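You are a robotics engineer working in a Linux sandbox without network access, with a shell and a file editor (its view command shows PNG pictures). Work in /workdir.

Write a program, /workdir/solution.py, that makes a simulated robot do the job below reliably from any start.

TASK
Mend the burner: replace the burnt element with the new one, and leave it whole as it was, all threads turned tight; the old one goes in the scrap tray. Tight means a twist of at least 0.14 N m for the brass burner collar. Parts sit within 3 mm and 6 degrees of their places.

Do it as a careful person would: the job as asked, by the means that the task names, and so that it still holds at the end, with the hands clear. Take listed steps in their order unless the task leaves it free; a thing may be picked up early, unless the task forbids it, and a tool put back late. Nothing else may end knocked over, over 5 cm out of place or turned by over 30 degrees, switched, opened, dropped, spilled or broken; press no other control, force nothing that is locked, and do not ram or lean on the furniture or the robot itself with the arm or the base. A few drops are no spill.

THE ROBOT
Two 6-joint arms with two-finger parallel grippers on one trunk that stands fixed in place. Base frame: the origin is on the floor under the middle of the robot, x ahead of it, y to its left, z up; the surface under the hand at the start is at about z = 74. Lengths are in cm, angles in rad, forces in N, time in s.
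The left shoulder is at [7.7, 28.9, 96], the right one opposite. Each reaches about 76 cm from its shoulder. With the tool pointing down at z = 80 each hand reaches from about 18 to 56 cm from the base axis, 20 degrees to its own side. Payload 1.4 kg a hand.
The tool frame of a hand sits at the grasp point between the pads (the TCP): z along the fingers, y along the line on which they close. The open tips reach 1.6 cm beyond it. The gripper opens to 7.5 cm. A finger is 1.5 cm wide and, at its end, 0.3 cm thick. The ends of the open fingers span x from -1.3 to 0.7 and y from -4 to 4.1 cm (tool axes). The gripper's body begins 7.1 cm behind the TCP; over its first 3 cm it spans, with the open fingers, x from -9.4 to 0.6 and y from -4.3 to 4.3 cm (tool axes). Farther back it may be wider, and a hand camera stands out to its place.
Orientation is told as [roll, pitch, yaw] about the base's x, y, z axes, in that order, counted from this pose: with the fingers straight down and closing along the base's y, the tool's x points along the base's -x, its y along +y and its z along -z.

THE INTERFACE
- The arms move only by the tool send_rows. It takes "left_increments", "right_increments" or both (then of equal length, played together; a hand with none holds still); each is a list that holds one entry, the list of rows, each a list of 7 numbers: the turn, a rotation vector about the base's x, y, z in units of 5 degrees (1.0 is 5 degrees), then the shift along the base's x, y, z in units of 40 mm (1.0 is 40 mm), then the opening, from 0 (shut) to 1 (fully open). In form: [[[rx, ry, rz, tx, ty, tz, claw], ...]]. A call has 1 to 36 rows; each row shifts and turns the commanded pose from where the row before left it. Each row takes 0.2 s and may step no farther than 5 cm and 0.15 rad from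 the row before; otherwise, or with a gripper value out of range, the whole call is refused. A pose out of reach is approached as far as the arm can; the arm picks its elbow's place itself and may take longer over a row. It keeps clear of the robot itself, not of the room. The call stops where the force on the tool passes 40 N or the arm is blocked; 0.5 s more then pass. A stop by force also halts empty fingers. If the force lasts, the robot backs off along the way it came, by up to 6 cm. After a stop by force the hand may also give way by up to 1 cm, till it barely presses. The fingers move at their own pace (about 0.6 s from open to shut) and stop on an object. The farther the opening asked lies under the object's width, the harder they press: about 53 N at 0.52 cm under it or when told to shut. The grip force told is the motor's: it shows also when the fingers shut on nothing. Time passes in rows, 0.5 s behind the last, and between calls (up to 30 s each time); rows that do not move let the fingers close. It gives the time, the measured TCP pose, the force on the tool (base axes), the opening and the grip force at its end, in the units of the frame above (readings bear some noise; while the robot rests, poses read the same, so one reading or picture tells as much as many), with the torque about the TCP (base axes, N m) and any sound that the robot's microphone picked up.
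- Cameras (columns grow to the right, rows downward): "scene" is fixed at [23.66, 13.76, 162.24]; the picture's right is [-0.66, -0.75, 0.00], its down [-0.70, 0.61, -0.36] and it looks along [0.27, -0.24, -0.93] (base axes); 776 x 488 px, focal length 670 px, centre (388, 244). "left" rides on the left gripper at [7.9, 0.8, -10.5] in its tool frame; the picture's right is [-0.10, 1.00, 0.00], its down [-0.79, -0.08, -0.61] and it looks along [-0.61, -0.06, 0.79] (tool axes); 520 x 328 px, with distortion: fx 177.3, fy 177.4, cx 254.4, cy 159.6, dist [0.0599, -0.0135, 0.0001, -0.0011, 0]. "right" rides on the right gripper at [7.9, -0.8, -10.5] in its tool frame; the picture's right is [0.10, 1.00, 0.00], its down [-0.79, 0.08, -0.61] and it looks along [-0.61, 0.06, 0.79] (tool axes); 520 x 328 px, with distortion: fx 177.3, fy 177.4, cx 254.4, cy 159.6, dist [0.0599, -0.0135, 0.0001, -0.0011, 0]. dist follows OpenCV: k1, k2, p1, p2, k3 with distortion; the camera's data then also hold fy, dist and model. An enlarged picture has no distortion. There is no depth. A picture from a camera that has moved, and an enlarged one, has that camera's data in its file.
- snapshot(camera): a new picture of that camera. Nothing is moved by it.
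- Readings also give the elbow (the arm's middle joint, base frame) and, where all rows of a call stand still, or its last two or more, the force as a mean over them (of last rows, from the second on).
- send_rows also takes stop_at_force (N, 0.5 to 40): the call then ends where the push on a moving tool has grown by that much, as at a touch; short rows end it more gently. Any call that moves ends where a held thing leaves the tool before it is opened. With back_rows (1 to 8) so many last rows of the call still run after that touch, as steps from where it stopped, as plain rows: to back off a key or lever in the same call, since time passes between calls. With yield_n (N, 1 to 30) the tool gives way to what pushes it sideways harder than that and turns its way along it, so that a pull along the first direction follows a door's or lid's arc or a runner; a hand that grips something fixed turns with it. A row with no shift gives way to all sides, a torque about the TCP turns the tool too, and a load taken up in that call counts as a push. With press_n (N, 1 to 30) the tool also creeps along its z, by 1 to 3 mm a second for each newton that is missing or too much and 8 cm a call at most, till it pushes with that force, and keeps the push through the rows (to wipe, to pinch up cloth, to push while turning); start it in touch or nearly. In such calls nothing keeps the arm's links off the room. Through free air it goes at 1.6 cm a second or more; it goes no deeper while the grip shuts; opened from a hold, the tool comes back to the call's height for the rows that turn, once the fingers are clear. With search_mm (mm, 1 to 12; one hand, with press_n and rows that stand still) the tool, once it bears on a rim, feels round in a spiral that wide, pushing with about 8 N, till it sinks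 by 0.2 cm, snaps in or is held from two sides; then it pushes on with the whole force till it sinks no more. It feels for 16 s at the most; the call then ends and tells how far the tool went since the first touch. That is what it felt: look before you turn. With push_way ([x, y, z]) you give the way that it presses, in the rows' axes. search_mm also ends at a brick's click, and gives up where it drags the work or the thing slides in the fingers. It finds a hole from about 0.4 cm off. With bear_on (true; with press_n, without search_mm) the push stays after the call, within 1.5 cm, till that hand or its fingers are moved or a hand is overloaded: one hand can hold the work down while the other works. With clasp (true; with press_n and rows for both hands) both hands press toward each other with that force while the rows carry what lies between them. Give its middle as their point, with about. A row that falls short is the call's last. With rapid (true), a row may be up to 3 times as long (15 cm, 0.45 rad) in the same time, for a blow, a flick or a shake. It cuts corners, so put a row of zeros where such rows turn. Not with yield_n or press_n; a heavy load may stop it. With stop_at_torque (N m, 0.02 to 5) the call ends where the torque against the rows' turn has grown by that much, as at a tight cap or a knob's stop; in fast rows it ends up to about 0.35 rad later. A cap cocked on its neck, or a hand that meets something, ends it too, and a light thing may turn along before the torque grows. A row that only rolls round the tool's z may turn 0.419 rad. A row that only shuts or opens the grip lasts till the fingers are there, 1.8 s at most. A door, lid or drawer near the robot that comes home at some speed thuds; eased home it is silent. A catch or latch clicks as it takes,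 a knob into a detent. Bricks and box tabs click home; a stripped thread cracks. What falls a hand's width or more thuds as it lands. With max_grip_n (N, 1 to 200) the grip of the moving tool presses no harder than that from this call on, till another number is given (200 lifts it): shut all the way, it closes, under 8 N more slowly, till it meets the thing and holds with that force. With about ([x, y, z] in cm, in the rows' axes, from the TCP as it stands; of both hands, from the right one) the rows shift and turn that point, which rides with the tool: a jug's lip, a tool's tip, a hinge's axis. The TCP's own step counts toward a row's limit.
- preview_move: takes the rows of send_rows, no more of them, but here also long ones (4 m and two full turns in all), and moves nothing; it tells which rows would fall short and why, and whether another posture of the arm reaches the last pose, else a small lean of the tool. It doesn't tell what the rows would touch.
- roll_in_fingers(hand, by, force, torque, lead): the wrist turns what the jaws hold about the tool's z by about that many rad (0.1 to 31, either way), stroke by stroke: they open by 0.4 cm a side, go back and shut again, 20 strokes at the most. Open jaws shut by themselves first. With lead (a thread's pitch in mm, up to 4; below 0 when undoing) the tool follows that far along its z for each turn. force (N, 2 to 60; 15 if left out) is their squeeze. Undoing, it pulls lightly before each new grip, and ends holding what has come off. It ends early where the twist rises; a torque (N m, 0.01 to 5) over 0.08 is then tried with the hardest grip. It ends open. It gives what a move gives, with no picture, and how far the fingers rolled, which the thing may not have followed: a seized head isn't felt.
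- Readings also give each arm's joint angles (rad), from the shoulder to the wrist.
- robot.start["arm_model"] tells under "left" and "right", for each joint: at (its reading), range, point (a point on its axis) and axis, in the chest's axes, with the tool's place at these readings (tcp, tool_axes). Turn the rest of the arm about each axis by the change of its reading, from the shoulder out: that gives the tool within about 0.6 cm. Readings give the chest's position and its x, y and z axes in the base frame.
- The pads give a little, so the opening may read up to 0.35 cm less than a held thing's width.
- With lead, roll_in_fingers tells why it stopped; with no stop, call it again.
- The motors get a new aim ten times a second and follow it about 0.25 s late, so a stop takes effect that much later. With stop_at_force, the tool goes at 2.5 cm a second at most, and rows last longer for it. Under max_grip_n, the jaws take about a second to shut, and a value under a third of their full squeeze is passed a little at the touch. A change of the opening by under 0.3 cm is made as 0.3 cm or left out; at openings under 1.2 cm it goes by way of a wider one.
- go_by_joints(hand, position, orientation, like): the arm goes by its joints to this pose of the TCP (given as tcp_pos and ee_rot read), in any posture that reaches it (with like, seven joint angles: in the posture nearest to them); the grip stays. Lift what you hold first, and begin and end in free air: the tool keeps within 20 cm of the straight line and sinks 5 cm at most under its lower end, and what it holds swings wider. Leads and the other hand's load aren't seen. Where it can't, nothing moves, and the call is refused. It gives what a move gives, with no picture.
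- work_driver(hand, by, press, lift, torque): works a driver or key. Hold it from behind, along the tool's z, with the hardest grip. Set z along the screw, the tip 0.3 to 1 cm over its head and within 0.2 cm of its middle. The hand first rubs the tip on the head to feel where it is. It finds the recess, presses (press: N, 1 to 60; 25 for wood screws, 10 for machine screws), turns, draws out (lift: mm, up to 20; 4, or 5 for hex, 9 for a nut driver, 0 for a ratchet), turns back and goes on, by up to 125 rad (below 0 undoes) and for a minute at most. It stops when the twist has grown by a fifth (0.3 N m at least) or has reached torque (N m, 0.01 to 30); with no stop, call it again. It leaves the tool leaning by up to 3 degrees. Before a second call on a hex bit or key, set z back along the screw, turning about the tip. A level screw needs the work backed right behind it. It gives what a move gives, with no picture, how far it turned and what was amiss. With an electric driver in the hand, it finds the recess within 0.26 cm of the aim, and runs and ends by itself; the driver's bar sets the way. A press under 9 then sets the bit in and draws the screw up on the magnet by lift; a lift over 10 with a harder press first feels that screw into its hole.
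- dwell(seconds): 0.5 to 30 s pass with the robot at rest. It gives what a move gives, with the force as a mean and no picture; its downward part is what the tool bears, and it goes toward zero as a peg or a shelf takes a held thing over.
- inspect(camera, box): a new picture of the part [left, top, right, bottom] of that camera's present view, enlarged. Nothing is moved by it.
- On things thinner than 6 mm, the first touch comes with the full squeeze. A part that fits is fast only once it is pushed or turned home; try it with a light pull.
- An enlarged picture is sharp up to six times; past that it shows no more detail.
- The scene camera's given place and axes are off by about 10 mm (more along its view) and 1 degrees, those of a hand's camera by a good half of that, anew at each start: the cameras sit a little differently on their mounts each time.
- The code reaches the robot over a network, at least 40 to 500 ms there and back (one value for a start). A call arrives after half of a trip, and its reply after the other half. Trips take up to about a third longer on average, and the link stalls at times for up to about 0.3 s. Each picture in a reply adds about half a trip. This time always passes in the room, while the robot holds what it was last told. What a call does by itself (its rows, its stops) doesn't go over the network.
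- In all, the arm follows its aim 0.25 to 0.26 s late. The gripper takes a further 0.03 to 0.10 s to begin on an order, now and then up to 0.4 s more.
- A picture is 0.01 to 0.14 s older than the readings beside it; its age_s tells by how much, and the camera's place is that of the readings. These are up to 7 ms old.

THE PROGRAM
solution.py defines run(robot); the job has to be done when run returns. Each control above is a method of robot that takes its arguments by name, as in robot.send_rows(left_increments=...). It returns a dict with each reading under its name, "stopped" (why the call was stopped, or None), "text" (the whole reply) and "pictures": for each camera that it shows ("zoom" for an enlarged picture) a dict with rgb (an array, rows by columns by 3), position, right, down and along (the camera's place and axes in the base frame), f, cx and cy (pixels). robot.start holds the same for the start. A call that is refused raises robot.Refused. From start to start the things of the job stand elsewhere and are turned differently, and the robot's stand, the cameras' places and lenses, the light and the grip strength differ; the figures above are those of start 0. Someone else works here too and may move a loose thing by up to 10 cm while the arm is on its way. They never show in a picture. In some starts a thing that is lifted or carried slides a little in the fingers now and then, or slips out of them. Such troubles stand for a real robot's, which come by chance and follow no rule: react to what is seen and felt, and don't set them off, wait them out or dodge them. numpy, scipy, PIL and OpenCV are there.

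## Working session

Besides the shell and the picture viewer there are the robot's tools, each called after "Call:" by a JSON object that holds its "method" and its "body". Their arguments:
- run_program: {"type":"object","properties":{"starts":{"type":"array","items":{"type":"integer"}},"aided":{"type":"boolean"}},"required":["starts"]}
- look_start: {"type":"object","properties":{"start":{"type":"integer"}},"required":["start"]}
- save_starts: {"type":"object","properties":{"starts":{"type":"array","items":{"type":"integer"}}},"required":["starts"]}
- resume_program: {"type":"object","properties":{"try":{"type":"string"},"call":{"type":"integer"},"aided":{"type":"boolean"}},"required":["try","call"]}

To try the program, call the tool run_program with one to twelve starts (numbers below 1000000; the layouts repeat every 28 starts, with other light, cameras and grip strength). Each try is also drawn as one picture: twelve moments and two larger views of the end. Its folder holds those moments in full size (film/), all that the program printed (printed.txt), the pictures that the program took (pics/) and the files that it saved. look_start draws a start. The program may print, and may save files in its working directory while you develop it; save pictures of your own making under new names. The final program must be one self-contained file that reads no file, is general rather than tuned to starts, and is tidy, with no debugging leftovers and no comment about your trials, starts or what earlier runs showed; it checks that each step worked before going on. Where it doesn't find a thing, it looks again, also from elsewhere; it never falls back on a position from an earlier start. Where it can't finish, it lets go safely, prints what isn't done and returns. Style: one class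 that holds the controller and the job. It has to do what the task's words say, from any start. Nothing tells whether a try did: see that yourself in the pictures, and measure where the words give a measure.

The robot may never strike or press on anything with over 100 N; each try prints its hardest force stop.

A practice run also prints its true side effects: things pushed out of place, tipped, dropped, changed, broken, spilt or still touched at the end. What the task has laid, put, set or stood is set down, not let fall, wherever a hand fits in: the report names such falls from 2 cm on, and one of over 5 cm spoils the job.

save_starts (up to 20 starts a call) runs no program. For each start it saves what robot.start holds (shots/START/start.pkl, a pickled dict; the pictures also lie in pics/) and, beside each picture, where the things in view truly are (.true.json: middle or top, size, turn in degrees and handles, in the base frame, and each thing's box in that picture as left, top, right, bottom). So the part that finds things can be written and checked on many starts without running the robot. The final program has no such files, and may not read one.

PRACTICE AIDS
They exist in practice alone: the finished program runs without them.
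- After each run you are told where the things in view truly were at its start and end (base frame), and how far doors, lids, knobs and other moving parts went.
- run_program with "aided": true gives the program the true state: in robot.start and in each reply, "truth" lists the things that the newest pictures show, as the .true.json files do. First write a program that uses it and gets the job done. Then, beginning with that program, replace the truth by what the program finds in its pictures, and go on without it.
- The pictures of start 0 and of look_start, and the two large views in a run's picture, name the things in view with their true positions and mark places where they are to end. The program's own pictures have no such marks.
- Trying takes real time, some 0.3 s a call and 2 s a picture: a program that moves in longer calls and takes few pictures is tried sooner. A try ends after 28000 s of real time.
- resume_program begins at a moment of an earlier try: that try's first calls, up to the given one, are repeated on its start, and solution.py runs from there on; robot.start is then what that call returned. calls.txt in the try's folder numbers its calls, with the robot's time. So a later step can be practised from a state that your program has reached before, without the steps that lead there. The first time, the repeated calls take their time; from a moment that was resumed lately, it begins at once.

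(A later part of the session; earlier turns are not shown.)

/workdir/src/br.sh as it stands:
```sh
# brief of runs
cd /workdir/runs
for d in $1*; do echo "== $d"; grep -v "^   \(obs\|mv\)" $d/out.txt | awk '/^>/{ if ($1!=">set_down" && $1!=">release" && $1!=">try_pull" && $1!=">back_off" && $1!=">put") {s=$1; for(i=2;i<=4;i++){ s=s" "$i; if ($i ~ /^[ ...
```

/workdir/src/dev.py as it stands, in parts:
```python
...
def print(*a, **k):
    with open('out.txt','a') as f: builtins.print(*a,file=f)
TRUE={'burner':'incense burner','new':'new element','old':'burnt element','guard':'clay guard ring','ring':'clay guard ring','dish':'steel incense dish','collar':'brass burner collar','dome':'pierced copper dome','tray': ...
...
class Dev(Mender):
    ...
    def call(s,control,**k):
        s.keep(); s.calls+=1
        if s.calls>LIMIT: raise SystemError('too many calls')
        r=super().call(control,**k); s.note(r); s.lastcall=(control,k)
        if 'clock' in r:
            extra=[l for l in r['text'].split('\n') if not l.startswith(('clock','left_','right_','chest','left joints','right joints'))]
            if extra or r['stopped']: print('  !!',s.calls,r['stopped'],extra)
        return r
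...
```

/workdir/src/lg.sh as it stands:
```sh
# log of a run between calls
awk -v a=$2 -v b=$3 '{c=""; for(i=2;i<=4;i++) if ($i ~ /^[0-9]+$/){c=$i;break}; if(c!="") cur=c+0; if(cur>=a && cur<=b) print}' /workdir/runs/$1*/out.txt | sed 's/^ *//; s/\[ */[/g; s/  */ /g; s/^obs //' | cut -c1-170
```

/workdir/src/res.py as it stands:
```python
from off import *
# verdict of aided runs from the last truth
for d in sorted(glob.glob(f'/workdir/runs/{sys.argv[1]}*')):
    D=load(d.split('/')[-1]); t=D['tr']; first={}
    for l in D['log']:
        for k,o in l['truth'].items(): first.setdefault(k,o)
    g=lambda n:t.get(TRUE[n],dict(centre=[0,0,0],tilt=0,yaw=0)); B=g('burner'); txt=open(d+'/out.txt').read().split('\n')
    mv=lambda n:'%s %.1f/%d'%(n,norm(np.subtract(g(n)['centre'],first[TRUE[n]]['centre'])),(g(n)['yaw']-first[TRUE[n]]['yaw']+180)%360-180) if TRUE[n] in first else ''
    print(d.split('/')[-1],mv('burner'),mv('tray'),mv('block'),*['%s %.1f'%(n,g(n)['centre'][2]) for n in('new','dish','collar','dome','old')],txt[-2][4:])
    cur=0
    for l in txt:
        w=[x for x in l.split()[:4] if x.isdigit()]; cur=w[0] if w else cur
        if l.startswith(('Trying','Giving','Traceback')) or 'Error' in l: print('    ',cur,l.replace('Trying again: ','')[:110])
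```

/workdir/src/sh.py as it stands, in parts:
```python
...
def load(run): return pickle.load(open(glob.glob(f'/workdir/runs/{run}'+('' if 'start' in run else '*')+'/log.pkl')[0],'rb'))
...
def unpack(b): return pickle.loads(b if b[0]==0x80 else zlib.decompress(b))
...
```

Call:
{"method": "run_program", "body": {"starts": [7,8,13,15,16,17,18,19,21,25], "aided": true}}

```text
start 7: the program ran to its end; ended at 700 s after 405 calls; force stops 1, the hardest at 40 N; side effects: none; picture: runs/029_start7/film.png
truly, at the start (base frame, cm): incense burner middle [46.5, -10.7, 77.1], turned -92.0 degrees; new element middle [39.4, -28.3, 75.2], turned -129.0 degrees; pierced copper dome middle [46.5, -10.7, 86.5], turned -92.0 degrees; brass burner collar middle [46.5, -10.7, 81.7], turned -92.0 degrees; scrap tray top [52.3, 8.0, 74.4], turned -90.0 degrees; red stone bangle middle [40.3, -63.7, 74.6], turned 90.0 degrees; scrap tray middle [52.3, 8.0, 75.1], turned -90.0 degrees; red stone bangle middle [40.3, -72.5, 74.6], turned 90.0 degrees; gold stone bangle middle [49.0, -63.7, 74.8], turned 90.0 degrees; spares block middle [52.3, -36.5, 74.8], turned -90.0 degrees; white stone bangle middle [49.0, -72.5, 74.6], turned 90.0 degrees; pink mailer right inner wall middle [48.1, 35.1, 74.1], turned to 0.0 degrees (shut 90.0, open 0.0); white stone bangle middle [57.7, -63.7, 74.6], turned 90.0 degrees
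truly, at the end (base frame, cm): incense burner middle [46.5, -10.7, 77.1], turned -93.0 degrees; new element middle [46.5, -10.7, 80.4], turned -94.0 degrees; pierced copper dome middle [46.5, -10.6, 86.5], turned -93.0 degrees; brass burner collar middle [46.5, -10.7, 81.7], turned 33.0 degrees; burnt element middle [51.7, 6.5, 75.6], turned -90.0 degrees; scrap tray top [52.3, 8.0, 74.4], turned -90.0 degrees; pink mailer right front ear middle [39.4, 43.0, 74.1], turned to -0.0 degrees (shut 90.0, open 0.0); pink mailer right inner wall middle [48.1, 35.1, 74.1], turned to 0.0 degrees (shut 90.0, open 0.0); pink mailer right wall top middle [48.1, 38.5, 74.1], turned to 0.0 degrees (shut 90.0, open 0.0); pink mailer right outer wall middle [48.1, 42.0, 74.1], turned to -0.0 degrees (shut 90.0, open 0.0); spares block middle [52.3, -36.5, 74.8], turned -90.0 degrees; pink mailer front wall middle [39.3, 55.0, 74.1], turned to 0.0 degrees (shut 90.0, open 0.0); pink mailer right back ear middle [56.7, 43.0, 74.1], turned to 0.0 degrees (shut 90.0, open 0.0); pink mailer middle [48.1, 55.0, 74.1], turned -90.0 degrees; kohl pencil box middle [60.3, 27.5, 74.8], turned -93.0 degrees; red stone bangle middle [40.3, -63.7, 74.6], turned 90.0 degrees
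truly, parts that move: pink mailer right inner wall turns from 90 (shut) to 0 (open) degrees: 0 at the start, 0 to 0 on the way, 0 at the end; pink mailer right front ear turns from 90 (shut) to 0 (open) degrees: -0 at the start, -0 to -0 on the way, -0 at the end; pink mailer right wall top turns from 90 (shut) to 0 (open) degrees: 0 at the start, 0 to 0 on the way, 0 at the end; pink mailer right outer wall turns from 90 (shut) to 0 (open) degrees: -0 at the start, -0 to -0 on the way, -0 at the end; pink mailer front wall turns from 90 (shut) to 0 (open) degrees: 0 at the start, 0 to 0 on the way, 0 at the end; pink mailer right back ear turns from 90 (shut) to 0 (open) degrees: 0 at the start, 0 to 0 on the way, 0 at the end; pink mailer back wall turns from 90 (shut) to 0 (open) degrees: -0 at the start, -0 to -0 on the way, -0 at the end

start 8: the program ran to its end; ended at 848 s after 483 calls; force stops 0; side effects: none; picture: runs/029_start8/film.png
truly, at the start (base frame, cm): incense burner middle [47.6, -9.1, 77.1], turned -83.0 degrees; new element middle [65.1, -28.7, 75.2], turned -127.0 degrees; pierced copper dome middle [47.6, -9.1, 86.5], turned -83.0 degrees; brass burner collar middle [47.6, -9.1, 81.7], turned -83.0 degrees; scrap tray top [41.9, 10.8, 74.4], turned -45.0 degrees; scrap tray middle [41.9, 10.8, 75.1], turned -45.0 degrees; pink mailer right inner wall middle [19.8, 27.0, 74.1], turned to 0.0 degrees (shut 90.0, open 0.0); kohl pencil box middle [33.8, 30.3, 74.8], turned -48.0 degrees; pink mailer right wall top middle [17.4, 29.4, 74.1], turned to 0.0 degrees (shut 90.0, open 0.0); pink mailer right outer wall middle [14.9, 31.9, 74.1], turned to -0.0 degrees (shut 90.0, open 0.0); nose pin box middle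 [37.1, 37.1, 74.9], turned -41.0 degrees; pink mailer right back ear middle [20.3, 38.7, 74.1], turned to 0.0 degrees (shut 90.0, open 0.0)
truly, at the end (base frame, cm): incense burner middle [47.6, -9.2, 77.1], turned -83.0 degrees; pierced copper dome middle [47.7, -9.1, 86.5], turned -59.0 degrees; brass burner collar middle [47.6, -9.2, 81.7], turned 51.0 degrees; burnt element middle [42.6, 11.2, 75.6], turned -74.0 degrees; scrap tray top [41.9, 10.8, 74.4], turned -45.0 degrees; kohl pencil box middle [33.8, 30.3, 74.8], turned -48.0 degrees; nose pin box middle [37.1, 37.1, 74.9], turned -41.0 degrees; pink mailer right back ear middle [20.3, 38.7, 74.1], turned to 0.0 degrees (shut 90.0, open 0.0); pink mailer right lid wing middle [25.9, 45.6, 74.1], turned to 0.0 degrees (shut 90.0, open 0.0); pink mailer right inner wall middle [19.8, 27.0, 74.1], turned to 0.0 degrees (shut 90.0, open 0.0); pink mailer right wall top middle [17.4, 29.4, 74.1], turned to 0.0 degrees (shut 90.0, open 0.0); pink mailer right outer wall middle [14.9, 31.9, 74.1], turned to -0.0 degrees (shut 90.0, open 0.0); pink mailer lid middle [18.1, 53.4, 74.1], turned to -0.0 degrees (shut 90.0, open 0.0); pink mailer back wall middle [12.0, 47.3, 74.1], turned to -0.0 degrees (shut 90.0, open 0.0); scrap tray middle [41.9, 10.8, 75.1], turned -45.0 degrees; pink mailer tuck flap middle [23.9, 59.3, 74.1], turned to -0.0 degrees (shut 90.0, open 0.0)
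truly, parts that move: pink mailer right inner wall turns from 90 (shut) to 0 (open) degrees: 0 at the start, 0 to 0 on the way, 0 at the end; pink mailer right wall top turns from 90 (shut) to 0 (open) degrees: 0 at the start, 0 to 0 on the way, 0 at the end; pink mailer right outer wall turns from 90 (shut) to 0 (open) degrees: -0 at the start, -0 to -0 on the way, -0 at the end; pink mailer right back ear turns from 90 (shut) to 0 (open) degrees: 0 at the start, 0 to 0 on the way, 0 at the end; pink mailer right lid wing turns from 90 (shut) to 0 (open) degrees: 0 at the start, 0 to 0 on the way, 0 at the end; pink mailer lid turns from 90 (shut) to 0 (open) degrees: -0 at the start, -0 to -0 on the way, -0 at the end; pink mailer back wall turns from 90 (shut) to 0 (open) degrees: -0 at the start, -0 to -0 on the way, -0 at the end; pink mailer tuck flap turns from 90 (shut) to 0 (open) degrees: -0 at the start, -0 to -0 on the way, -0 at the end

start 13: the program ran to its end; ended at 646 s after 386 calls; force stops 0; side effects: none; picture: runs/029_start13/film.png
truly, at the start (base frame, cm): incense burner middle [40.3, -14.7, 77.1], turned -128.0 degrees; new element middle [46.2, -31.2, 75.2], turned 68.0 degrees; pierced copper dome middle [40.3, -14.7, 86.5], turned -128.0 degrees; brass burner collar middle [40.3, -14.7, 81.7], turned -128.0 degrees; scrap tray top [37.3, 8.0, 74.4], turned -90.0 degrees; scrap tray middle [37.3, 8.0, 75.1], turned -90.0 degrees; spares block middle [37.3, -36.5, 74.8], turned -90.0 degrees; leaflet middle [63.2, -16.4, 87.3], turned -93.0 degrees; kohl pencil box middle [45.3, 27.5, 74.8], turned -93.0 degrees; pink mailer right inner wall middle [33.1, 35.1, 74.1], turned to 0.0 degrees (shut 90.0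, open 0.0); pink mailer right wall top middle [33.1, 38.5, 74.1], turned to 0.0 degrees (shut 90.0, open 0.0); nose pin box middle [52.5, 30.0, 74.9], turned -86.0 degrees
truly, at the end (base frame, cm): incense burner middle [40.3, -14.7, 77.1], turned -128.0 degrees; new element middle [40.4, -14.7, 80.4], turned 51.0 degrees; pierced copper dome middle [40.4, -14.7, 86.5], turned -127.0 degrees; brass burner collar middle [40.3, -14.7, 81.7], turned 1.0 degrees; burnt element middle [37.8, 8.4, 75.6], turned -106.0 degrees; scrap tray top [37.3, 8.0, 74.4], turned -90.0 degrees; spares block middle [37.3, -36.5, 74.8], turned -90.0 degrees; pink mailer right inner wall middle [33.1, 35.1, 74.1], turned to 0.0 degrees (shut 90.0, open 0.0); pink mailer right wall top middle [33.1, 38.5, 74.1], turned to 0.0 degrees (shut 90.0, open 0.0); pink mailer right outer wall middle [33.1, 42.0, 74.1], turned to -0.0 degrees (shut 90.0, open 0.0); pink mailer right front ear middle [24.4, 43.0, 74.1], turned to -0.0 degrees (shut 90.0, open 0.0); pink mailer right back ear middle [41.8, 43.0, 74.1], turned to 0.0 degrees (shut 90.0, open 0.0); kohl pencil box middle [45.3, 27.5, 74.8], turned -93.0 degrees; nose pin box middle [52.5, 30.0, 74.9], turned -86.0 degrees; pink mailer middle [33.1, 55.0, 74.1], turned -90.0 degrees; pink mailer right lid wing middle [50.6, 44.0, 74.1], turned to 0.0 degrees (shut 90.0, open 0.0)
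truly, parts that move: pink mailer right inner wall turns from 90 (shut) to 0 (open) degrees: 0 at the start, 0 to 0 on the way, 0 at the end; pink mailer right wall top turns from 90 (shut) to 0 (open) degrees: 0 at the start, 0 to 0 on the way, 0 at the end; pink mailer right outer wall turns from 90 (shut) to 0 (open) degrees: -0 at the start, -0 to -0 on the way, -0 at the end; pink mailer right front ear turns from 90 (shut) to 0 (open) degrees: -0 at the start, -0 to -0 on the way, -0 at the end; pink mailer right back ear turns from 90 (shut) to 0 (open) degrees: 0 at the start, 0 to 0 on the way, 0 at the end; pink mailer right lid wing turns from 90 (shut) to 0 (open) degrees: 0 at the start, 0 to 0 on the way, 0 at the end; pink mailer front wall turns from 90 (shut) to 0 (open) degrees: 0 at the start, 0 to 0 on the way, 0 at the end

start 15: the program ran to its end; ended at 665 s after 402 calls; force stops 0; side effects: none; picture: runs/029_start15/film.png
truly, at the start (base frame, cm): incense burner middle [45.9, -13.0, 77.1], turned -39.0 degrees; new element middle [58.8, -46.7, 75.2], turned -8.0 degrees; pierced copper dome middle [45.9, -13.0, 86.5], turned -39.0 degrees; brass burner collar middle [45.9, -13.0, 81.7], turned -39.0 degrees; scrap tray top [47.3, 8.0, 74.4], turned -90.0 degrees; spares block middle [47.3, -36.5, 74.8], turned -90.0 degrees; scrap tray middle [47.3, 8.0, 75.1], turned -90.0 degrees; leaflet middle [69.6, -12.6, 87.3], turned -99.0 degrees; pink mailer right inner wall middle [43.1, 35.1, 74.1], turned to 0.0 degrees (shut 90.0, open 0.0); kohl pencil box middle [55.3, 27.5, 74.8], turned -93.0 degrees
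truly, at the end (base frame, cm): incense burner middle [45.9, -13.1, 77.1], turned -38.0 degrees; new element middle [45.9, -13.1, 80.4], turned -38.0 degrees; pierced copper dome middle [46.0, -13.1, 86.5], turned -39.0 degrees; brass burner collar middle [45.9, -13.1, 81.7], turned 92.0 degrees; burnt element middle [47.9, 8.4, 75.6], turned -14.0 degrees; scrap tray top [47.3, 8.0, 74.4], turned -90.0 degrees; pink mailer right front ear middle [34.4, 43.0, 74.1], turned to -0.0 degrees (shut 90.0, open 0.0); pink mailer right inner wall middle [43.1, 35.1, 74.1], turned to 0.0 degrees (shut 90.0, open 0.0); pink mailer right wall top middle [43.1, 38.5, 74.1], turned to 0.0 degrees (shut 90.0, open 0.0); pink mailer right outer wall middle [43.1, 42.0, 74.1], turned to -0.0 degrees (shut 90.0, open 0.0); spares block middle [47.3, -36.5, 74.8], turned -90.0 degrees; pink mailer front wall middle [34.3, 55.0, 74.1], turned to 0.0 degrees (shut 90.0, open 0.0); pink mailer right back ear middle [51.8, 43.0, 74.1], turned to 0.0 degrees (shut 90.0, open 0.0); kohl pencil box middle [55.3, 27.5, 74.8], turned -93.0 degrees; pink mailer middle [43.1, 55.0, 74.1], turned -90.0 degrees; pink mailer back wall middle [51.9, 55.0, 74.1], turned to -0.0 degrees (shut 90.0, open 0.0)
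truly, parts that move: pink mailer right inner wall turns from 90 (shut) to 0 (open) degrees: 0 at the start, 0 to 0 on the way, 0 at the end; pink mailer right front ear turns from 90 (shut) to 0 (open) degrees: -0 at the start, -0 to -0 on the way, -0 at the end; pink mailer right wall top turns from 90 (shut) to 0 (open) degrees: 0 at the start, 0 to 0 on the way, 0 at the end; pink mailer right outer wall turns from 90 (shut) to 0 (open) degrees: -0 at the start, -0 to -0 on the way, -0 at the end; pink mailer front wall turns from 90 (shut) to 0 (open) degrees: 0 at the start, 0 to 0 on the way, 0 at the end; pink mailer right back ear turns from 90 (shut) to 0 (open) degrees: 0 at the start, 0 to 0 on the way, 0 at the end; pink mailer back wall turns from 90 (shut) to 0 (open) degrees: -0 at the start, -0 to -0 on the way, -0 at the end

start 16: the program ran to its end; ended at 1106 s after 590 calls; force stops 0; side effects: none; picture: runs/029_start16/film.png
truly, at the start (base frame, cm): incense burner middle [29.9, -14.4, 77.1], turned -15.0 degrees; new element middle [52.2, -29.6, 75.2], turned 171.0 degrees; pierced copper dome middle [29.9, -14.4, 86.5], turned -15.0 degrees; brass burner collar middle [29.9, -14.4, 81.7], turned -15.0 degrees; scrap tray top [45.7, -8.5, 74.4], turned 100.0 degrees; spares block middle [37.3, -31.5, 74.8], turned -90.0 degrees; scrap tray middle [45.7, -8.5, 75.1], turned 100.0 degrees; red stone bangle middle [25.3, -58.7, 74.6], turned 90.0 degrees; gold stone bangle middle [34.0, -58.7, 74.8], turned 90.0 degrees; white stone bangle middle [42.7, -58.7, 74.6], turned 90.0 degrees; velvet roll middle [51.4, -58.7, 78.6], turned 90.0 degrees; red stone bangle middle [25.3, -67.5, 74.6], turned 90.0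 degrees; white stone bangle middle [34.0, -67.5, 74.6], turned 90.0 degrees; gold stone bangle middle [42.7, -67.5, 74.8], turned 90.0 degrees
truly, at the end (base frame, cm): incense burner middle [29.9, -14.5, 77.1], turned -15.0 degrees; new element middle [29.9, -14.6, 80.4], turned 165.0 degrees; pierced copper dome middle [29.9, -14.5, 86.5], turned 62.0 degrees; brass burner collar middle [29.9, -14.5, 81.7], turned 100.0 degrees; burnt element middle [46.3, -8.3, 75.6], turned -34.0 degrees; scrap tray top [45.7, -8.5, 74.4], turned 100.0 degrees; spares block middle [37.3, -31.5, 74.8], turned -90.0 degrees; pink mailer right inner wall middle [33.1, 40.1, 74.1], turned to 0.0 degrees (shut 90.0, open 0.0); pink mailer right wall top middle [33.1, 43.5, 74.1], turned to 0.0 degrees (shut 90.0, open 0.0); kohl pencil box middle [45.3, 32.5, 74.8], turned -93.0 degrees; pink mailer right outer wall middle [33.1, 47.0, 74.1], turned to -0.0 degrees (shut 90.0, open 0.0); pink mailer right front ear middle [24.4, 48.0, 74.1], turned to -0.0 degrees (shut 90.0, open 0.0); pink mailer right back ear middle [41.7, 48.0, 74.1], turned to 0.0 degrees (shut 90.0, open 0.0); nose pin box middle [52.5, 35.0, 74.9], turned -86.0 degrees; gold stone bangle middle [34.0, -58.7, 74.8], turned 90.0 degrees; pink mailer right lid wing middle [50.6, 49.0, 74.1], turned to 0.0 degrees (shut 90.0, open 0.0)
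truly, parts that move: pink mailer right inner wall turns from 90 (shut) to 0 (open) degrees: 0 at the start, 0 to 0 on the way, 0 at the end; pink mailer right wall top turns from 90 (shut) to 0 (open) degrees: 0 at the start, 0 to 0 on the way, 0 at the end; pink mailer right outer wall turns from 90 (shut) to 0 (open) degrees: -0 at the start, -0 to -0 on the way, -0 at the end; pink mailer right back ear turns from 90 (shut) to 0 (open) degrees: 0 at the start, 0 to 0 on the way, 0 at the end; pink mailer right lid wing turns from 90 (shut) to 0 (open) degrees: 0 at the start, 0 to 0 on the way, 0 at the end; pink mailer back wall turns from 90 (shut) to 0 (open) degrees: -0 at the start, -0 to -0 on the way, -0 at the end; pink mailer lid turns from 90 (shut) to 0 (open) degrees: -0 at the start, -0 to -0 on the way, -0 at the end; pink mailer right front ear turns from 90 (shut) to 0 (open) degrees: -0 at the start, -0 to -0 on the way, -0 at the end

start 17: the program ran to its end; ended at 689 s after 397 calls; force stops 0; side effects: none; picture: runs/029_start17/film.png
truly, at the start (base frame, cm): incense burner middle [53.6, -20.0, 77.1], turned -149.0 degrees; new element middle [34.4, -40.2, 75.2], turned 25.0 degrees; pierced copper dome middle [53.6, -20.0, 86.5], turned -149.0 degrees; brass burner collar middle [53.6, -20.0, 81.7], turned -149.0 degrees; scrap tray top [47.3, 8.0, 74.4], turned -90.0 degrees; spares block middle [47.3, -36.5, 74.8], turned -90.0 degrees; scrap tray middle [47.3, 8.0, 75.1], turned -90.0 degrees; pink mailer right inner wall middle [43.1, 35.1, 74.1], turned to 0.0 degrees (shut 90.0, open 0.0); kohl pencil box middle [55.3, 27.5, 74.8], turned -93.0 degrees
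truly, at the end (base frame, cm): incense burner middle [53.5, -20.1, 77.1], turned -147.0 degrees; new element middle [53.5, -20.1, 80.4], turned 33.0 degrees; pierced copper dome middle [53.5, -20.1, 86.5], turned -147.0 degrees; brass burner collar middle [53.5, -20.1, 81.7], turned -23.0 degrees; burnt element middle [48.1, 8.6, 75.6], turned -120.0 degrees; scrap tray top [47.3, 8.0, 74.4], turned -90.0 degrees; pink mailer right front ear middle [34.4, 43.0, 74.1], turned to -0.0 degrees (shut 90.0, open 0.0); pink mailer right inner wall middle [43.1, 35.1, 74.1], turned to 0.0 degrees (shut 90.0, open 0.0); pink mailer right wall top middle [43.1, 38.5, 74.1], turned to 0.0 degrees (shut 90.0, open 0.0); pink mailer right outer wall middle [43.1, 42.0, 74.1], turned to -0.0 degrees (shut 90.0, open 0.0); spares block middle [47.3, -36.5, 74.8], turned -90.0 degrees; pink mailer front wall middle [34.3, 55.0, 74.1], turned to 0.0 degrees (shut 90.0, open 0.0); pink mailer right back ear middle [51.7, 43.0, 74.1], turned to 0.0 degrees (shut 90.0, open 0.0); kohl pencil box middle [55.3, 27.5, 74.8], turned -93.0 degrees; pink mailer middle [43.1, 55.0, 74.1], turned -90.0 degrees; pink mailer back wall middle [51.9, 55.0, 74.1], turned to -0.0 degrees (shut 90.0, open 0.0)
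truly, parts that move: pink mailer right inner wall turns from 90 (shut) to 0 (open) degrees: 0 at the start, 0 to 0 on the way, 0 at the end; pink mailer right front ear turns from 90 (shut) to 0 (open) degrees: -0 at the start, -0 to -0 on the way, -0 at the end; pink mailer right wall top turns from 90 (shut) to 0 (open) degrees: 0 at the start, 0 to 0 on the way, 0 at the end; pink mailer right outer wall turns from 90 (shut) to 0 (open) degrees: -0 at the start, -0 to -0 on the way, -0 at the end; pink mailer front wall turns from 90 (shut) to 0 (open) degrees: 0 at the start, 0 to 0 on the way, 0 at the end; pink mailer right back ear turns from 90 (shut) to 0 (open) degrees: 0 at the start, 0 to 0 on the way, 0 at the end; pink mailer back wall turns from 90 (shut) to 0 (open) degrees: -0 at the start, -0 to -0 on the way, -0 at the end

start 18: the program ran to its end; ended at 735 s after 420 calls; force stops 0; side effects: none; picture: runs/029_start18/film.png
truly, at the start (base frame, cm): incense burner middle [49.8, 7.8, 77.1], turned -84.0 degrees; new element middle [33.3, 4.6, 75.2], turned -74.0 degrees; pierced copper dome middle [49.8, 7.8, 86.5], turned -84.0 degrees; brass burner collar middle [49.8, 7.8, 81.7], turned -84.0 degrees; scrap tray top [47.3, 23.0, 74.4], turned -90.0 degrees; scrap tray middle [47.3, 23.0, 75.1], turned -90.0 degrees; spares block middle [47.3, -21.5, 74.8], turned -90.0 degrees; pink mailer right inner wall middle [43.1, 50.1, 74.1], turned to 0.0 degrees (shut 90.0, open 0.0); kohl pencil box middle [55.3, 42.5, 74.8], turned -93.0 degrees; pink mailer right wall top middle [43.1, 53.5, 74.1], turned to 0.0 degrees (shut 90.0, open 0.0); pink mailer right front ear middle [34.4, 58.0, 74.1], turned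 to -0.0 degrees (shut 90.0, open 0.0); pink mailer right outer wall middle [43.1, 57.0, 74.1], turned to -0.0 degrees (shut 90.0, open 0.0); nose pin box middle [62.5, 45.0, 74.9], turned -86.0 degrees
truly, at the end (base frame, cm): incense burner middle [49.8, 7.8, 77.1], turned -84.0 degrees; new element middle [49.8, 7.8, 80.4], turned -85.0 degrees; pierced copper dome middle [49.9, 7.8, 86.5], turned -86.0 degrees; brass burner collar middle [49.8, 7.8, 81.7], turned 47.0 degrees; burnt element middle [47.8, 23.0, 75.6], turned -60.0 degrees; scrap tray top [47.3, 23.0, 74.4], turned -90.0 degrees; red stone bangle middle [35.3, -48.7, 74.6], turned 90.0 degrees; gold stone bangle middle [44.0, -48.7, 74.8], turned 90.0 degrees; spares block middle [47.3, -21.5, 74.8], turned -90.0 degrees; scrap tray middle [47.3, 23.0, 75.1], turned -90.0 degrees; pink mailer right inner wall middle [43.1, 50.1, 74.1], turned to 0.0 degrees (shut 90.0, open 0.0); pink mailer right wall top middle [43.1, 53.5, 74.1], turned to 0.0 degrees (shut 90.0, open 0.0); red stone bangle middle [35.3, -57.5, 74.6], turned 90.0 degrees; pink mailer right front ear middle [34.4, 58.0, 74.1], turned to -0.0 degrees (shut 90.0, open 0.0); kohl pencil box middle [55.3, 42.5, 74.8], turned -93.0 degrees; white stone bangle middle [52.7, -48.7, 74.6], turned 90.0 degrees
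truly, parts that move: pink mailer right inner wall turns from 90 (shut) to 0 (open) degrees: 0 at the start, 0 to 0 on the way, 0 at the end; pink mailer right wall top turns from 90 (shut) to 0 (open) degrees: 0 at the start, 0 to 0 on the way, 0 at the end; pink mailer right front ear turns from 90 (shut) to 0 (open) degrees: -0 at the start, -0 to -0 on the way, -0 at the end; pink mailer right outer wall turns from 90 (shut) to 0 (open) degrees: -0 at the start, -0 to -0 on the way, -0 at the end; pink mailer right back ear turns from 90 (shut) to 0 (open) degrees: 0 at the start, 0 to 0 on the way, 0 at the end

start 19: the program ran to its end; ended at 652 s after 386 calls; force stops 0; side effects: none; picture: runs/029_start19/film.png
truly, at the start (base frame, cm): incense burner middle [41.7, -20.4, 77.1], turned -109.0 degrees; new element middle [29.0, -46.5, 75.2], turned 115.0 degrees; pierced copper dome middle [41.7, -20.4, 86.5], turned -109.0 degrees; brass burner collar middle [41.7, -20.4, 81.7], turned -109.0 degrees; scrap tray top [37.3, 8.0, 74.4], turned -90.0 degrees; spares block middle [37.3, -36.5, 74.8], turned -90.0 degrees; scrap tray middle [37.3, 8.0, 75.1], turned -90.0 degrees; gold stone bangle middle [34.0, -63.7, 74.8], turned 90.0 degrees; red stone bangle middle [25.3, -63.7, 74.6], turned 90.0 degrees; leaflet middle [62.3, -18.5, 87.3], turned -85.0 degrees; white stone bangle middle [42.7, -63.7, 74.6], turned 90.0 degrees; kohl pencil box middle [45.3, 27.5, 74.8], turned -93.0 degrees; velvet roll middle [51.4, -63.7, 78.6], turned 90.0 degrees; pink mailer right inner wall middle [33.1, 35.1, 74.1], turned to 0.0 degrees (shut 90.0, open 0.0)
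truly, at the end (base frame, cm): incense burner middle [41.7, -20.4, 77.1], turned -109.0 degrees; new element middle [41.7, -20.4, 80.4], turned -110.0 degrees; pierced copper dome middle [41.7, -20.4, 86.5], turned -111.0 degrees; brass burner collar middle [41.7, -20.4, 81.7], turned 25.0 degrees; burnt element middle [38.0, 8.6, 75.6], turned -75.0 degrees; scrap tray top [37.3, 8.0, 74.4], turned -90.0 degrees; spares block middle [37.3, -36.5, 74.8], turned -90.0 degrees; pink mailer right inner wall middle [33.1, 35.1, 74.1], turned to 0.0 degrees (shut 90.0, open 0.0); pink mailer right wall top middle [33.1, 38.5, 74.1], turned to 0.0 degrees (shut 90.0, open 0.0); pink mailer right outer wall middle [33.1, 42.0, 74.1], turned to -0.0 degrees (shut 90.0, open 0.0); pink mailer right front ear middle [24.4, 43.0, 74.1], turned to -0.0 degrees (shut 90.0, open 0.0); pink mailer right back ear middle [41.8, 43.0, 74.1], turned to 0.0 degrees (shut 90.0, open 0.0); kohl pencil box middle [45.3, 27.5, 74.8], turned -93.0 degrees; nose pin box middle [52.5, 30.0, 74.9], turned -86.0 degrees; pink mailer middle [33.1, 55.0, 74.1], turned -90.0 degrees; pink mailer right lid wing middle [50.6, 44.0, 74.1], turned to 0.0 degrees (shut 90.0, open 0.0)
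truly, parts that move: pink mailer right inner wall turns from 90 (shut) to 0 (open) degrees: 0 at the start, 0 to 0 on the way, 0 at the end; pink mailer right wall top turns from 90 (shut) to 0 (open) degrees: 0 at the start, 0 to 0 on the way, 0 at the end; pink mailer right outer wall turns from 90 (shut) to 0 (open) degrees: -0 at the start, -0 to -0 on the way, -0 at the end; pink mailer right front ear turns from 90 (shut) to 0 (open) degrees: -0 at the start, -0 to -0 on the way, -0 at the end; pink mailer right back ear turns from 90 (shut) to 0 (open) degrees: 0 at the start, 0 to 0 on the way, 0 at the end; pink mailer right lid wing turns from 90 (shut) to 0 (open) degrees: 0 at the start, 0 to 0 on the way, 0 at the end; pink mailer back wall turns from 90 (shut) to 0 (open) degrees: -0 at the start, -0 to -0 on the way, -0 at the end

start 21: the program ran to its end; ended at 748 s after 402 calls; force stops 0; side effects: none; picture: runs/029_start21/film.png
truly, at the start (base frame, cm): incense burner middle [45.4, -8.3, 77.1], turned -10.0 degrees; new element middle [60.2, -4.2, 75.2], turned 75.0 degrees; pierced copper dome middle [45.4, -8.3, 86.5], turned -10.0 degrees; brass burner collar middle [45.4, -8.3, 81.7], turned -10.0 degrees; scrap tray top [34.9, 10.8, 74.4], turned -45.0 degrees; scrap tray middle [34.9, 10.8, 75.1], turned -45.0 degrees; kohl pencil box middle [26.7, 30.3, 74.8], turned -48.0 degrees; pink mailer right inner wall middle [12.7, 27.0, 74.1], turned to 0.0 degrees (shut 90.0, open 0.0); nose pin box middle [30.1, 37.1, 74.9], turned -41.0 degrees; spares block middle [66.3, -20.6, 74.8], turned -45.0 degrees
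truly, at the end (base frame, cm): incense burner middle [45.4, -8.3, 77.1], turned -10.0 degrees; new element middle [45.4, -8.2, 80.4], turned -10.0 degrees; pierced copper dome middle [45.5, -8.2, 86.5], turned -11.0 degrees; brass burner collar middle [45.4, -8.3, 81.7], turned 121.0 degrees; burnt element middle [35.4, 11.3, 75.6], turned 16.0 degrees; scrap tray top [34.9, 10.8, 74.4], turned -45.0 degrees; nose pin box middle [30.1, 37.1, 74.9], turned -41.0 degrees; kohl pencil box middle [26.7, 30.3, 74.8], turned -48.0 degrees; pink mailer right lid wing middle [18.8, 45.6, 74.1], turned to 0.0 degrees (shut 90.0, open 0.0); pink mailer right back ear middle [13.3, 38.7, 74.1], turned to 0.0 degrees (shut 90.0, open 0.0); pink mailer right inner wall middle [12.7, 27.0, 74.1], turned to 0.0 degrees (shut 90.0, open 0.0); scrap tray middle [34.9, 10.8, 75.1], turned -45.0 degrees; glass bangle pack middle [53.7, 52.3, 78.2], turned -25.0 degrees; glass bangle pack middle [60.1, 47.4, 79.5], turned -75.0 degrees; pink mailer lid middle [11.0, 53.4, 74.1], turned to -0.0 degrees (shut 90.0, open 0.0); pink mailer tuck flap middle [16.8, 59.3, 74.1], turned to -0.0 degrees (shut 90.0, open 0.0)
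truly, parts that move: pink mailer right inner wall turns from 90 (shut) to 0 (open) degrees: 0 at the start, 0 to 0 on the way, 0 at the end; pink mailer right lid wing turns from 90 (shut) to 0 (open) degrees: 0 at the start, 0 to 0 on the way, 0 at the end; pink mailer lid turns from 90 (shut) to 0 (open) degrees: -0 at the start, -0 to -0 on the way, -0 at the end; pink mailer tuck flap turns from 90 (shut) to 0 (open) degrees: -0 at the start, -0 to -0 on the way, -0 at the end; pink mailer right back ear turns from 90 (shut) to 0 (open) degrees: 0 at the start, 0 to 0 on the way, 0 at the end; pink mailer right wall top turns from 90 (shut) to 0 (open) degrees: 0 at the start, 0 to 0 on the way, 0 at the end; pink mailer right outer wall turns from 90 (shut) to 0 (open) degrees: -0 at the start, -0 to -0 on the way, -0 at the end

start 25: the program ran to its end; ended at 979 s after 485 calls; force stops 0; side effects: none; picture: runs/029_start25/film.png
truly, at the start (base frame, cm): incense burner middle [45.5, -10.2, 77.1], turned -53.0 degrees; new element middle [37.7, -49.1, 75.2], turned -48.0 degrees; pierced copper dome middle [45.5, -10.2, 86.5], turned -53.0 degrees; brass burner collar middle [45.5, -10.2, 81.7], turned -53.0 degrees; scrap tray top [47.3, 8.0, 74.4], turned -90.0 degrees; spares block middle [47.3, -36.5, 74.8], turned -90.0 degrees; scrap tray middle [47.3, 8.0, 75.1], turned -90.0 degrees; leaflet middle [71.3, -24.3, 87.3], turned -87.0 degrees; pink mailer right inner wall middle [43.1, 35.1, 74.1], turned to 0.0 degrees (shut 90.0, open 0.0); kohl pencil box middle [55.3, 27.5, 74.8], turned -93.0 degrees; pink mailer right wall top middle [43.1, 38.5, 74.1], turned to 0.0 degrees (shut 90.0, open 0.0)
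truly, at the end (base frame, cm): incense burner middle [46.5, -13.5, 77.1], turned 91.0 degrees; new element middle [46.5, -13.5, 80.4], turned -90.0 degrees; pierced copper dome middle [46.5, -13.4, 86.5], turned -89.0 degrees; brass burner collar middle [46.5, -13.5, 81.7], turned 0.0 degrees; burnt element middle [48.1, 8.4, 75.6], turned 75.0 degrees; scrap tray top [47.3, 8.0, 74.4], turned -90.0 degrees; pink mailer right front ear middle [34.4, 43.0, 74.1], turned to -0.0 degrees (shut 90.0, open 0.0); pink mailer right inner wall middle [43.1, 35.1, 74.1], turned to 0.0 degrees (shut 90.0, open 0.0); pink mailer right wall top middle [43.1, 38.5, 74.1], turned to 0.0 degrees (shut 90.0, open 0.0); pink mailer right outer wall middle [43.1, 42.0, 74.1], turned to -0.0 degrees (shut 90.0, open 0.0); spares block middle [47.3, -36.5, 74.8], turned -90.0 degrees; pink mailer front wall middle [34.3, 55.0, 74.1], turned to 0.0 degrees (shut 90.0, open 0.0); pink mailer right back ear middle [51.8, 43.0, 74.1], turned to 0.0 degrees (shut 90.0, open 0.0); kohl pencil box middle [55.3, 27.5, 74.8], turned -93.0 degrees; pink mailer middle [43.1, 55.0, 74.1], turned -90.0 degrees; scrap tray middle [47.3, 8.0, 75.1], turned -90.0 degrees
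truly, parts that move: pink mailer right inner wall turns from 90 (shut) to 0 (open) degrees: 0 at the start, 0 to 0 on the way, 0 at the end; pink mailer right wall top turns from 90 (shut) to 0 (open) degrees: 0 at the start, 0 to 0 on the way, 0 at the end; pink mailer right front ear turns from 90 (shut) to 0 (open) degrees: -0 at the start, -0 to -0 on the way, -0 at the end; pink mailer right outer wall turns from 90 (shut) to 0 (open) degrees: -0 at the start, -0 to -0 on the way, -0 at the end; pink mailer front wall turns from 90 (shut) to 0 (open) degrees: 0 at the start, 0 to 0 on the way, 0 at the end; pink mailer right back ear turns from 90 (shut) to 0 (open) degrees: 0 at the start, 0 to 0 on the way, 0 at the end; pink mailer back wall turns from 90 (shut) to 0 (open) degrees: -0 at the start, -0 to -0 on the way, -0 at the end; pink mailer right lid wing turns from 90 (shut) to 0 (open) degrees: 0 at the start, 0 to 0 on the way, 0 at the end
```

```bash
cd /workdir/src && python res.py 029; grep '!!' ../runs/029*/out.txt | grep -v 'torque grew' | cut -c9-260 | head -20; sh br.sh 029_start25 | cut -c1-600; sh br.sh 029_start16 | cut -c1-600
```

```text
029_start13 burner 0.0/0 tray 0.0/0 block 0.0/0 new 80.4 dish 82.4 collar 81.7 dome 86.5 old 75.6 calls 386 clock 645.5 real 769 cpu 34
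029_start15 burner 0.1/1 tray 0.0/0 block 0.0/0 new 80.4 dish 82.4 collar 81.7 dome 86.5 old 75.6 calls 402 clock 665.2 real 769 cpu 34
029_start16 burner 0.1/0 tray 0.0/0 block 0.0/0 new 80.4 dish 82.4 collar 81.7 dome 86.5 old 75.6 calls 590 clock 1106.1 real 1218 cpu 55
     134 the collar does not come up its thread.
     219 the collar does not come up its thread.
     553 the dome is not where it was.
029_start17 burner 0.1/2 tray 0.0/0 block 0.0/0 new 80.4 dish 82.4 collar 81.7 dome 86.5 old 75.6 calls 397 clock 689.4 real 798 cpu 40
029_start18 burner 0.0/0 tray 0.0/0 block 0.0/0 new 80.4 dish 82.4 collar 81.7 dome 86.5 old 75.6 calls 420 clock 734.6 real 819 cpu 45
029_start19 burner 0.0/0 tray 0.0/0 block 0.0/0 new 80.4 dish 82.4 collar 81.7 dome 86.5 old 75.6 calls 386 clock 651.7 real 784 cpu 38
029_start21 burner 0.0/0 tray 0.0/0 block 0.0/0 new 80.4 dish 82.4 collar 81.7 dome 86.5 old 75.6 calls 402 clock 747.9 real 816 cpu 38
     179 the new element is not where it was.
029_start25 burner 3.4/144 tray 0.0/0 block 0.0/0 new 80.4 dish 82.4 collar 81.7 dome 86.5 old 75.6 calls 485 clock 979.0 real 1024 cpu 56
     130 the collar is not free yet.
     142 the burner is not where it was.
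     162 the burner is not where it was.
     180 the burner is not where it was.
     196 the burner is not where it was.
029_start7 burner 0.0/-1 tray 0.0/0 block 0.0/0 new 80.4 dish 82.4 collar 81.7 dome 86.5 old 75.6 calls 405 clock 699.5 real 840 cpu 39
     358 the hand was stopped (stopped in row 1 (right hand): the force on the tool passed its limit at 40 N (the readi
029_start8 burner 0.1/0 tray 0.0/0 block 0.0/0 new 80.4 dish 82.4 collar 81.7 dome 86.5 old 75.6 calls 483 clock 848.4 real 934 cpu 49
     116 the collar is not free yet.
     158 the hand was stopped (stopped in row 7 (right hand): the held thing left the tool; the commanded pose is now t
     158 the guard ring with the dish slipped out of the fingers.
     396 the hand was stopped (out of reach).
     412 the hand was stopped (out of reach).
     428 the hand was stopped (out of reach).
     446 the dome is not where it was.
029_start7/out.txt:  !! 358 stopped in row 1 (right hand): the force on the tool passed its limit at 40 N (the readings are from after the stop); the commanded pose is now the measured one ['stops so far: 1, the hardest at 40 N', 'stopped in row 1 (rig
029_start7/out.txt:  !! 359 None ['stops so far: 1, the hardest at 40 N']
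029_start7/out.txt:  !! 360 None ['stops so far: 1, the hardest at 40 N']
029_start7/out.txt:  !! 361 None ['stops so far: 1, the hardest at 40 N']
029_start7/out.txt:  !! 362 None ['stops so far: 1, the hardest at 40 N']
029_start7/out.txt:  !! 364 None ['stops so far: 1, the hardest at 40 N']
029_start7/out.txt:  !! 366 None ['stops so far: 1, the hardest at 40 N']
029_start7/out.txt:  !! 368 None ['stops so far: 1, the hardest at 40 N']
029_start7/out.txt:  !! 369 None ['stops so far: 1, the hardest at 40 N']
029_start7/out.txt:  !! 370 None ['stops so far: 1, the hardest at 40 N']
029_start7/out.txt:  !! 371 None ['stops so far: 1, the hardest at 40 N']
029_start7/out.txt:  !! 372 None ['stops so far: 1, the hardest at 40 N']
029_start7/out.txt:  !! 375 None ['stops so far: 1, the hardest at 40 N']
029_start7/out.txt:  !! 376 None ['stops so far: 1, the hardest at 40 N']
029_start7/out.txt:  !! 377 None ['stops so far: 1, the hardest at 40 N']
029_start7/out.txt:  !! 379 None ['stops so far: 1, the hardest at 40 N']
029_start7/out.txt:  !! 381 None ['stops so far: 1, the hardest at 40 N']
029_start7/out.txt:  !! 383 None ['stops so far: 1, the hardest at 40 N']
029_start7/out.txt:  !! 384 None ['stops so far: 1, the hardest at 40 N']
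029_start7/out.txt:  !! 386 None ['stops so far: 1, the hardest at 40 N']
== 029_start25
>find burner 0 >find tray 7 >calibrate 7 >find new 26 >survey 36 >take dome table 40 >unscrew 59 >take collar table 120 
  Trying again: the collar is not free yet.
>unscrew 132 
  Trying again: the burner is not where it was.
>find burner 144 >unscrew 152 
  Trying again: the burner is not where it was.
>find burner 164 >unscrew 168 
  Trying again: the burner is not where it was.
>find burner 182 >unscrew 186 
  Trying again: the burner is not where it was.
>find burner 198 >unscrew 202 >take collar table 214 >take guard table 232 >take old tray 252 >take new burner 270 
     pins 278 True [104.   51.3 -13.6 -29.8 -48. ] y-48 true [37.7, -49.1, 75.2] t0 y-48 err [0.37 0.03 0.08]
>seat 287 >take guard burner 310 >seat 321 >take collar burner 336 >seat 348 >tighten 372 >twist_home 427 >twist_home 443 >take dome burner 454 >seat 465 
  The burner is mended.
>let_go 482 
  END calls 485 clock 979.0 real 1024 cpu 56
== 029_start16
>find burner 0 >find tray 9 >calibrate 9 >find new 27 >survey 30 >take dome table 32 >unscrew 51 
  Trying again: the collar does not come up its thread.
>unscrew 136 
  Trying again: the collar does not come up its thread.
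>unscrew 221 >take collar table 239 >take guard table 259 >take old tray 281 >take new burner 299 
     pins 305 True [ 98.   48.6 -15.5 -29.6 -12. ] y-12 true [52.2, -29.6, 75.2] t0 y171 err [ 0.55 -0.98  0.11]
>take new burner 320 >calibrate 321 
     pins 350 True [ 91.   44.5  -7.  -12.3   3. ] y-42 true [33.9, 13.4, 75.2] t0 y137 err [-0.08  0.29 -0.23]
>seat 356 >take guard burner 376 >seat 390 >take collar burner 411 >seat 423 >tighten 451 >twist_home 499 >twist_home 529 >twist_home 539 >take dome burner 550 
  Trying again: the dome is not where it was.
>find dome 555 >take dome burner 558 >seat 570 
  The burner is mended.
>let_go 587 
  END calls 590 clock 1106.1 real 1218 cpu 55
```

```bash
cd /workdir/src && sed -i "s/'chest','left joints'/'chest','stops so far','left joints'/" dev.py; cat > us.py <<'E'
from off import *
# collar and burner, true and estimated, through the strokes
D=load(sys.argv[1]); a,b=map(int,sys.argv[2:4])
for l in D['log']:
    if a<=l['call']<=b and l.get('name')=='collar':
        st=unpack(D['states'][l['call']]); t=l['truth']; o=t.get(TRUE['collar']); tb=t.get('incense burner')
        if o and tb and 'collar' in st['stack']: print(l['call'],'h%.2f/%.1f'%(st['stack']['collar'][2,3]-5.2,o['centre'][2]-81.73),'c%d b%d'%(o['yaw'],tb['yaw']),end=' | ')
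print()
E
python us.py 029_start25 59 230; python us.py 029_start16 51 240; python us.py 029_start8 40 140; python us.py 029_start13 40 120; cat tw.py
```

```text
70 h0.09/0.1 c82 b-53 | 76 h0.18/0.2 c-144 b-53 | 82 h0.28/0.3 c-8 b-52 | 88 h0.39/0.4 c127 b-52 | 94 h0.47/0.5 c-98 b-52 | 100 h0.57/0.6 c35 b-52 | 106 h0.67/0.7 c171 b-52 | 112 h0.76/0.8 c-54 b-52 | 118 h0.75/0.8 c80 b-52 | 213 h0.74/0.8 c3 b91 | 
62 h0.01/0.1 c117 b-15 | 68 h0.10/0.2 c-112 b-15 | 74 h0.19/0.3 c22 b-15 | 80 h0.31/0.4 c156 b-15 | 86 h0.40/0.5 c-70 b-15 | 92 h0.49/0.6 c65 b-15 | 98 h0.58/0.7 c-159 b-15 | 104 h0.68/0.8 c-25 b-15 | 110 h0.69/0.8 c107 b-15 | 116 h0.68/0.8 c-118 b-15 | 122 h0.69/0.8 c16 b-15 | 128 h0.69/0.8 c150 b-15 | 134 h0.68/0.8 c-76 b-15 | 147 h0.69/0.8 c58 b-15 | 153 h0.69/0.8 c-169 b-15 | 159 h0.69/0.8 c-35 b-15 | 165 h0.68/0.8 c98 b-15 | 171 h0.68/0.8 c-128 b-15 | 177 h0.69/0.8 c6 b-15 | 183 h0.69/0.8 c140 b-15 | 189 h0.69/0.8 c-86 b-15 | 195 h0.68/0.8 c48 b-15 | 201 h0.69/0.8 c-179 b-15 | 207 h0.69/0.8 c-45 b-15 | 213 h0.69/0.8 c88 b-15 | 219 h0.69/0.8 c-138 b-15 | 232 h0.71/0.8 c-5 b-15 | 238 h0.75/0.8 c130 b-15 | 
64 h0.13/0.1 c51 b-83 | 70 h0.20/0.2 c-174 b-83 | 76 h0.33/0.3 c-40 b-83 | 82 h0.45/0.4 c95 b-83 | 88 h0.53/0.5 c-130 b-83 | 94 h0.62/0.6 c4 b-83 | 100 h0.74/0.7 c139 b-83 | 106 h0.77/0.8 c-87 b-83 | 129 h0.76/0.8 c47 b-83 | 
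60 h0.07/0.1 c6 b-128 | 66 h0.16/0.2 c141 b-128 | 72 h0.26/0.3 c-85 b-128 | 78 h0.38/0.4 c49 b-128 | 84 h0.46/0.5 c-176 b-128 | 90 h0.55/0.6 c-42 b-128 | 96 h0.65/0.7 c93 b-128 | 102 h0.74/0.8 c-132 b-128 | 108 h0.71/0.8 c2 b-128 | 
from off import *
# calls with moments
D=load(sys.argv[1]); a,b=map(int,sys.argv[2:4])
for c in range(a,b+1):
    st=unpack(D['states'][c]); n=st['lastnow']; h=st['hand']; ctl,k=st['lastcall']
    if ctl!='inspect': print(c,ctl[:5],len(k.get(h+'_increments',[[]])[0]),n[h+'_tcp_pos'],n[h+'_ee_rot'],'aim',(st['aim'][h][:3,3]-n[h+'_tcp_pos']).round(1),'F',n[h+'_ft_force'],'M',n[h+'_moment'],n[h+'_opening'],n[h+'_grip_force'],'STOP'*bool(n['stopped']))
```

```bash
cd /workdir/src && sh lg.sh 029_start25 104 143 | cut -c1-125
```

```text
mv 104 [45.3 -9.8 82.8] miss [-0.05 0.04 -0.09] 0.004 sag [-0.05 -0. -0.07] [-0.9, -0.7, -0.3]
105 burner 0.90 [45.53 -10. 74. ] t0.0 y38 true [45.5, -10.3, 77.1] t0 y-52 err [0.04 0.3 0. ]
106 collar S 0.86 [45.53 -10.01 79.87] t0.3 y38 true [45.5, -10.3, 82.4] t0 y171 err [0.04 0.28 0.02]
mv 108 [45.4 -10. 82.8] miss [0.18 -0.26 0.04] 0.011 sag [-0.06 0.01 -0.08] [0.4, 1.4, -0.1]
mv 110 [45.2 -9.9 82.8] miss [0.11 0.09 -0.03] 0.004 sag [-0.06 0.01 -0.08] [-6.1, -3.8, 0.2]
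111 burner 0.88 [45.5 -9.95 74. ] t0.0 y38 true [45.5, -10.3, 77.1] t0 y-52 err [0.01 0.35 0. ]
112 collar S 0.88 [45.49 -9.96 79.96] t0.4 y38 true [45.5, -10.3, 82.5] t0 y-54 err [0.01 0.32 0.01]
mv 114 [45.5 -10.1 82.9] miss [0.23 -0.1 0.05] 0.013 sag [-0.04 0.02 -0.09] [-2.3, -0.3, 0.5]
mv 116 [45.1 -10.2 82.6] miss [0.14 0.13 0.26] 0.008 sag [-0.04 0.02 -0.09] [-1.5, -1.3, -0.1]
117 burner 0.95 [45.52 -9.84 74. ] t0.0 y38 true [45.5, -10.3, 77.1] t0 y-52 err [0.02 0.46 0. ]
118 collar S 0.86 [45.53 -9.83 79.95] t0.5 y38 true [45.5, -10.3, 82.5] t0 y80 err [0.05 0.49 0. ]
mv 119 [45.3 -10.1 83. ] miss [-0.07 0.06 -0.16] 0.003 sag [-0.01 0.05 -0.04] [1.7, 0.8, -0.3]
mv 120 [45.2 -10. 87.9] miss [0.05 -0.03 0.16] 0.003 sag [-0.02 0.06 -0.07] [0.1, 0.7, -1.5]
>take collar table 120 250.8 r [45.22 -10.02 87.87] F [0.1, 0.7, -1.5] M [0.01, -0.04, 0.01] op 7.49 0.0
mv 121 [45.2 -10. 90. ] miss [0.02 0.05 0.06] 0.005 sag [-0.01 0.05 -0.02] [-1.3, -1.4, -0.6]
mv 122 ~ [45.2 -9.8 90.2] miss [0.06 -0.18 -0.15] 0.008 sag [-0. 0.06 -0.01] [-1.7, -1.4, -1.2]
123 burner 0.96 [45.52 -9.84 74. ] t0.0 y38 true [45.5, -10.3, 77.1] t0 y-52 err [0.02 0.46 0. ]
mv 124 ~ [45.2 -10.1 82.8] miss [0.06 0.17 0.07] 0.008 sag [0.05 -0.1 -0.15] [1.4, 0.2, 1.1]
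125 burner 0.95 [45.52 -9.81 74. ] t0.0 y38 true [45.5, -10.3, 77.1] t0 y-52 err [0.02 0.49 0. ]
mv 126 ~ [45.2 -9.9 82.9] miss [0.03 -0.01 -0.03] 0.003 sag [0.1 0.06 -0.08] [0.2, -0.1, -0.3]
127 burner 0.95 [45.53 -9.81 74. ] t0.0 y38 true [45.5, -10.3, 77.1] t0 y-52 err [0.03 0.49 0. ]
>try_pull 128 267.6 r [45.3 -9.87 82.99] F [0.19, -0.09, 0.37] M [0.02, 0.05, -0.03] op 5.8 33.5
mv 129 ~ [45. -10. 83.3] miss [0.21 0.06 0.63] 0.015 sag [0.12 0.04 -0.11] [0.8, -0.5, -1.8]
mv 130 [45.2 -9.8 82.8] miss [-0.03 -0.08 0.12] 0.003 sag [0.12 0.04 -0.11] [-5.6, -2.5, 0.9]
Trying again: the collar is not free yet.
>back_off 130 271.9 r [45.25 -9.83 82.79] F [-5.6, -2.5, 0.9] M [0.11, -0.05, 0.01] op 5.77 31.8
mv 132 [45.4 -9.7 88.9] miss [-0.16 -0.16 -0.11] 0.002 sag [0.12 0.04 -0.11] [-4.5, -3.5, -1.7]
>unscrew 132 276.0 r [45.44 -9.7 88.92] F [-4.5, -3.5, -1.7] M [0.01, 0.01, 0.02] op 7.46 0.1
mv 133 [45.5 -9.6 89.9] miss [-0.26 0.06 0.13] 0.005 sag [0.07 -0.01 -0.14] [-2.3, -1.3, -0.7]
mv 134 ~ [45.3 -9.6 90. ] miss [-0.01 0.04 0.08] 0.006 sag [0.01 0.01 -0.11] [-0.1, -0.4, -0.2]
135 burner 0.89 [45.53 -9.9 74. ] t0.0 y38 true [45.5, -10.3, 77.1] t0 y-52 err [0.03 0.4 0. ]
mv 136 ~ [45.4 -9.8 82.9] miss [-0.09 0.08 0. ] 0.003 sag [0. 0.04 -0.04] [0.8, 1.0, -0.4]
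137 burner 0.89 [45.55 -9.97 74. ] t0.0 y38 true [45.5, -10.3, 77.1] t0 y-52 err [0.05 0.33 0. ]
mv 139 [45.5 -10.7 82.7] miss [0.01 0.44 0.31] 0.026 sag [-0.08 0.11 -0.04] [-2.0, -3.0, 0.1]
mv 141 [45.2 -10.1 82.7] miss [0.07 0. 0.15] 0.007 sag [-0.08 0.11 -0.04] [0.1, 0.3, 0.3]
142 burner 0.12 FAIL [45.55 -9.97 74. ] t0.0 y38 true [45.6, -11.2, 77.1] t0 y69 err [-0.05 1.23 0. ]
Trying again: the burner is not where it was.
>back_off 142 299.4 r [45.17 -10.13 82.73] F [0.1, 0.3, 0.3] M [-0.02, 0.01, 0.01] op 7.45 0.1
```

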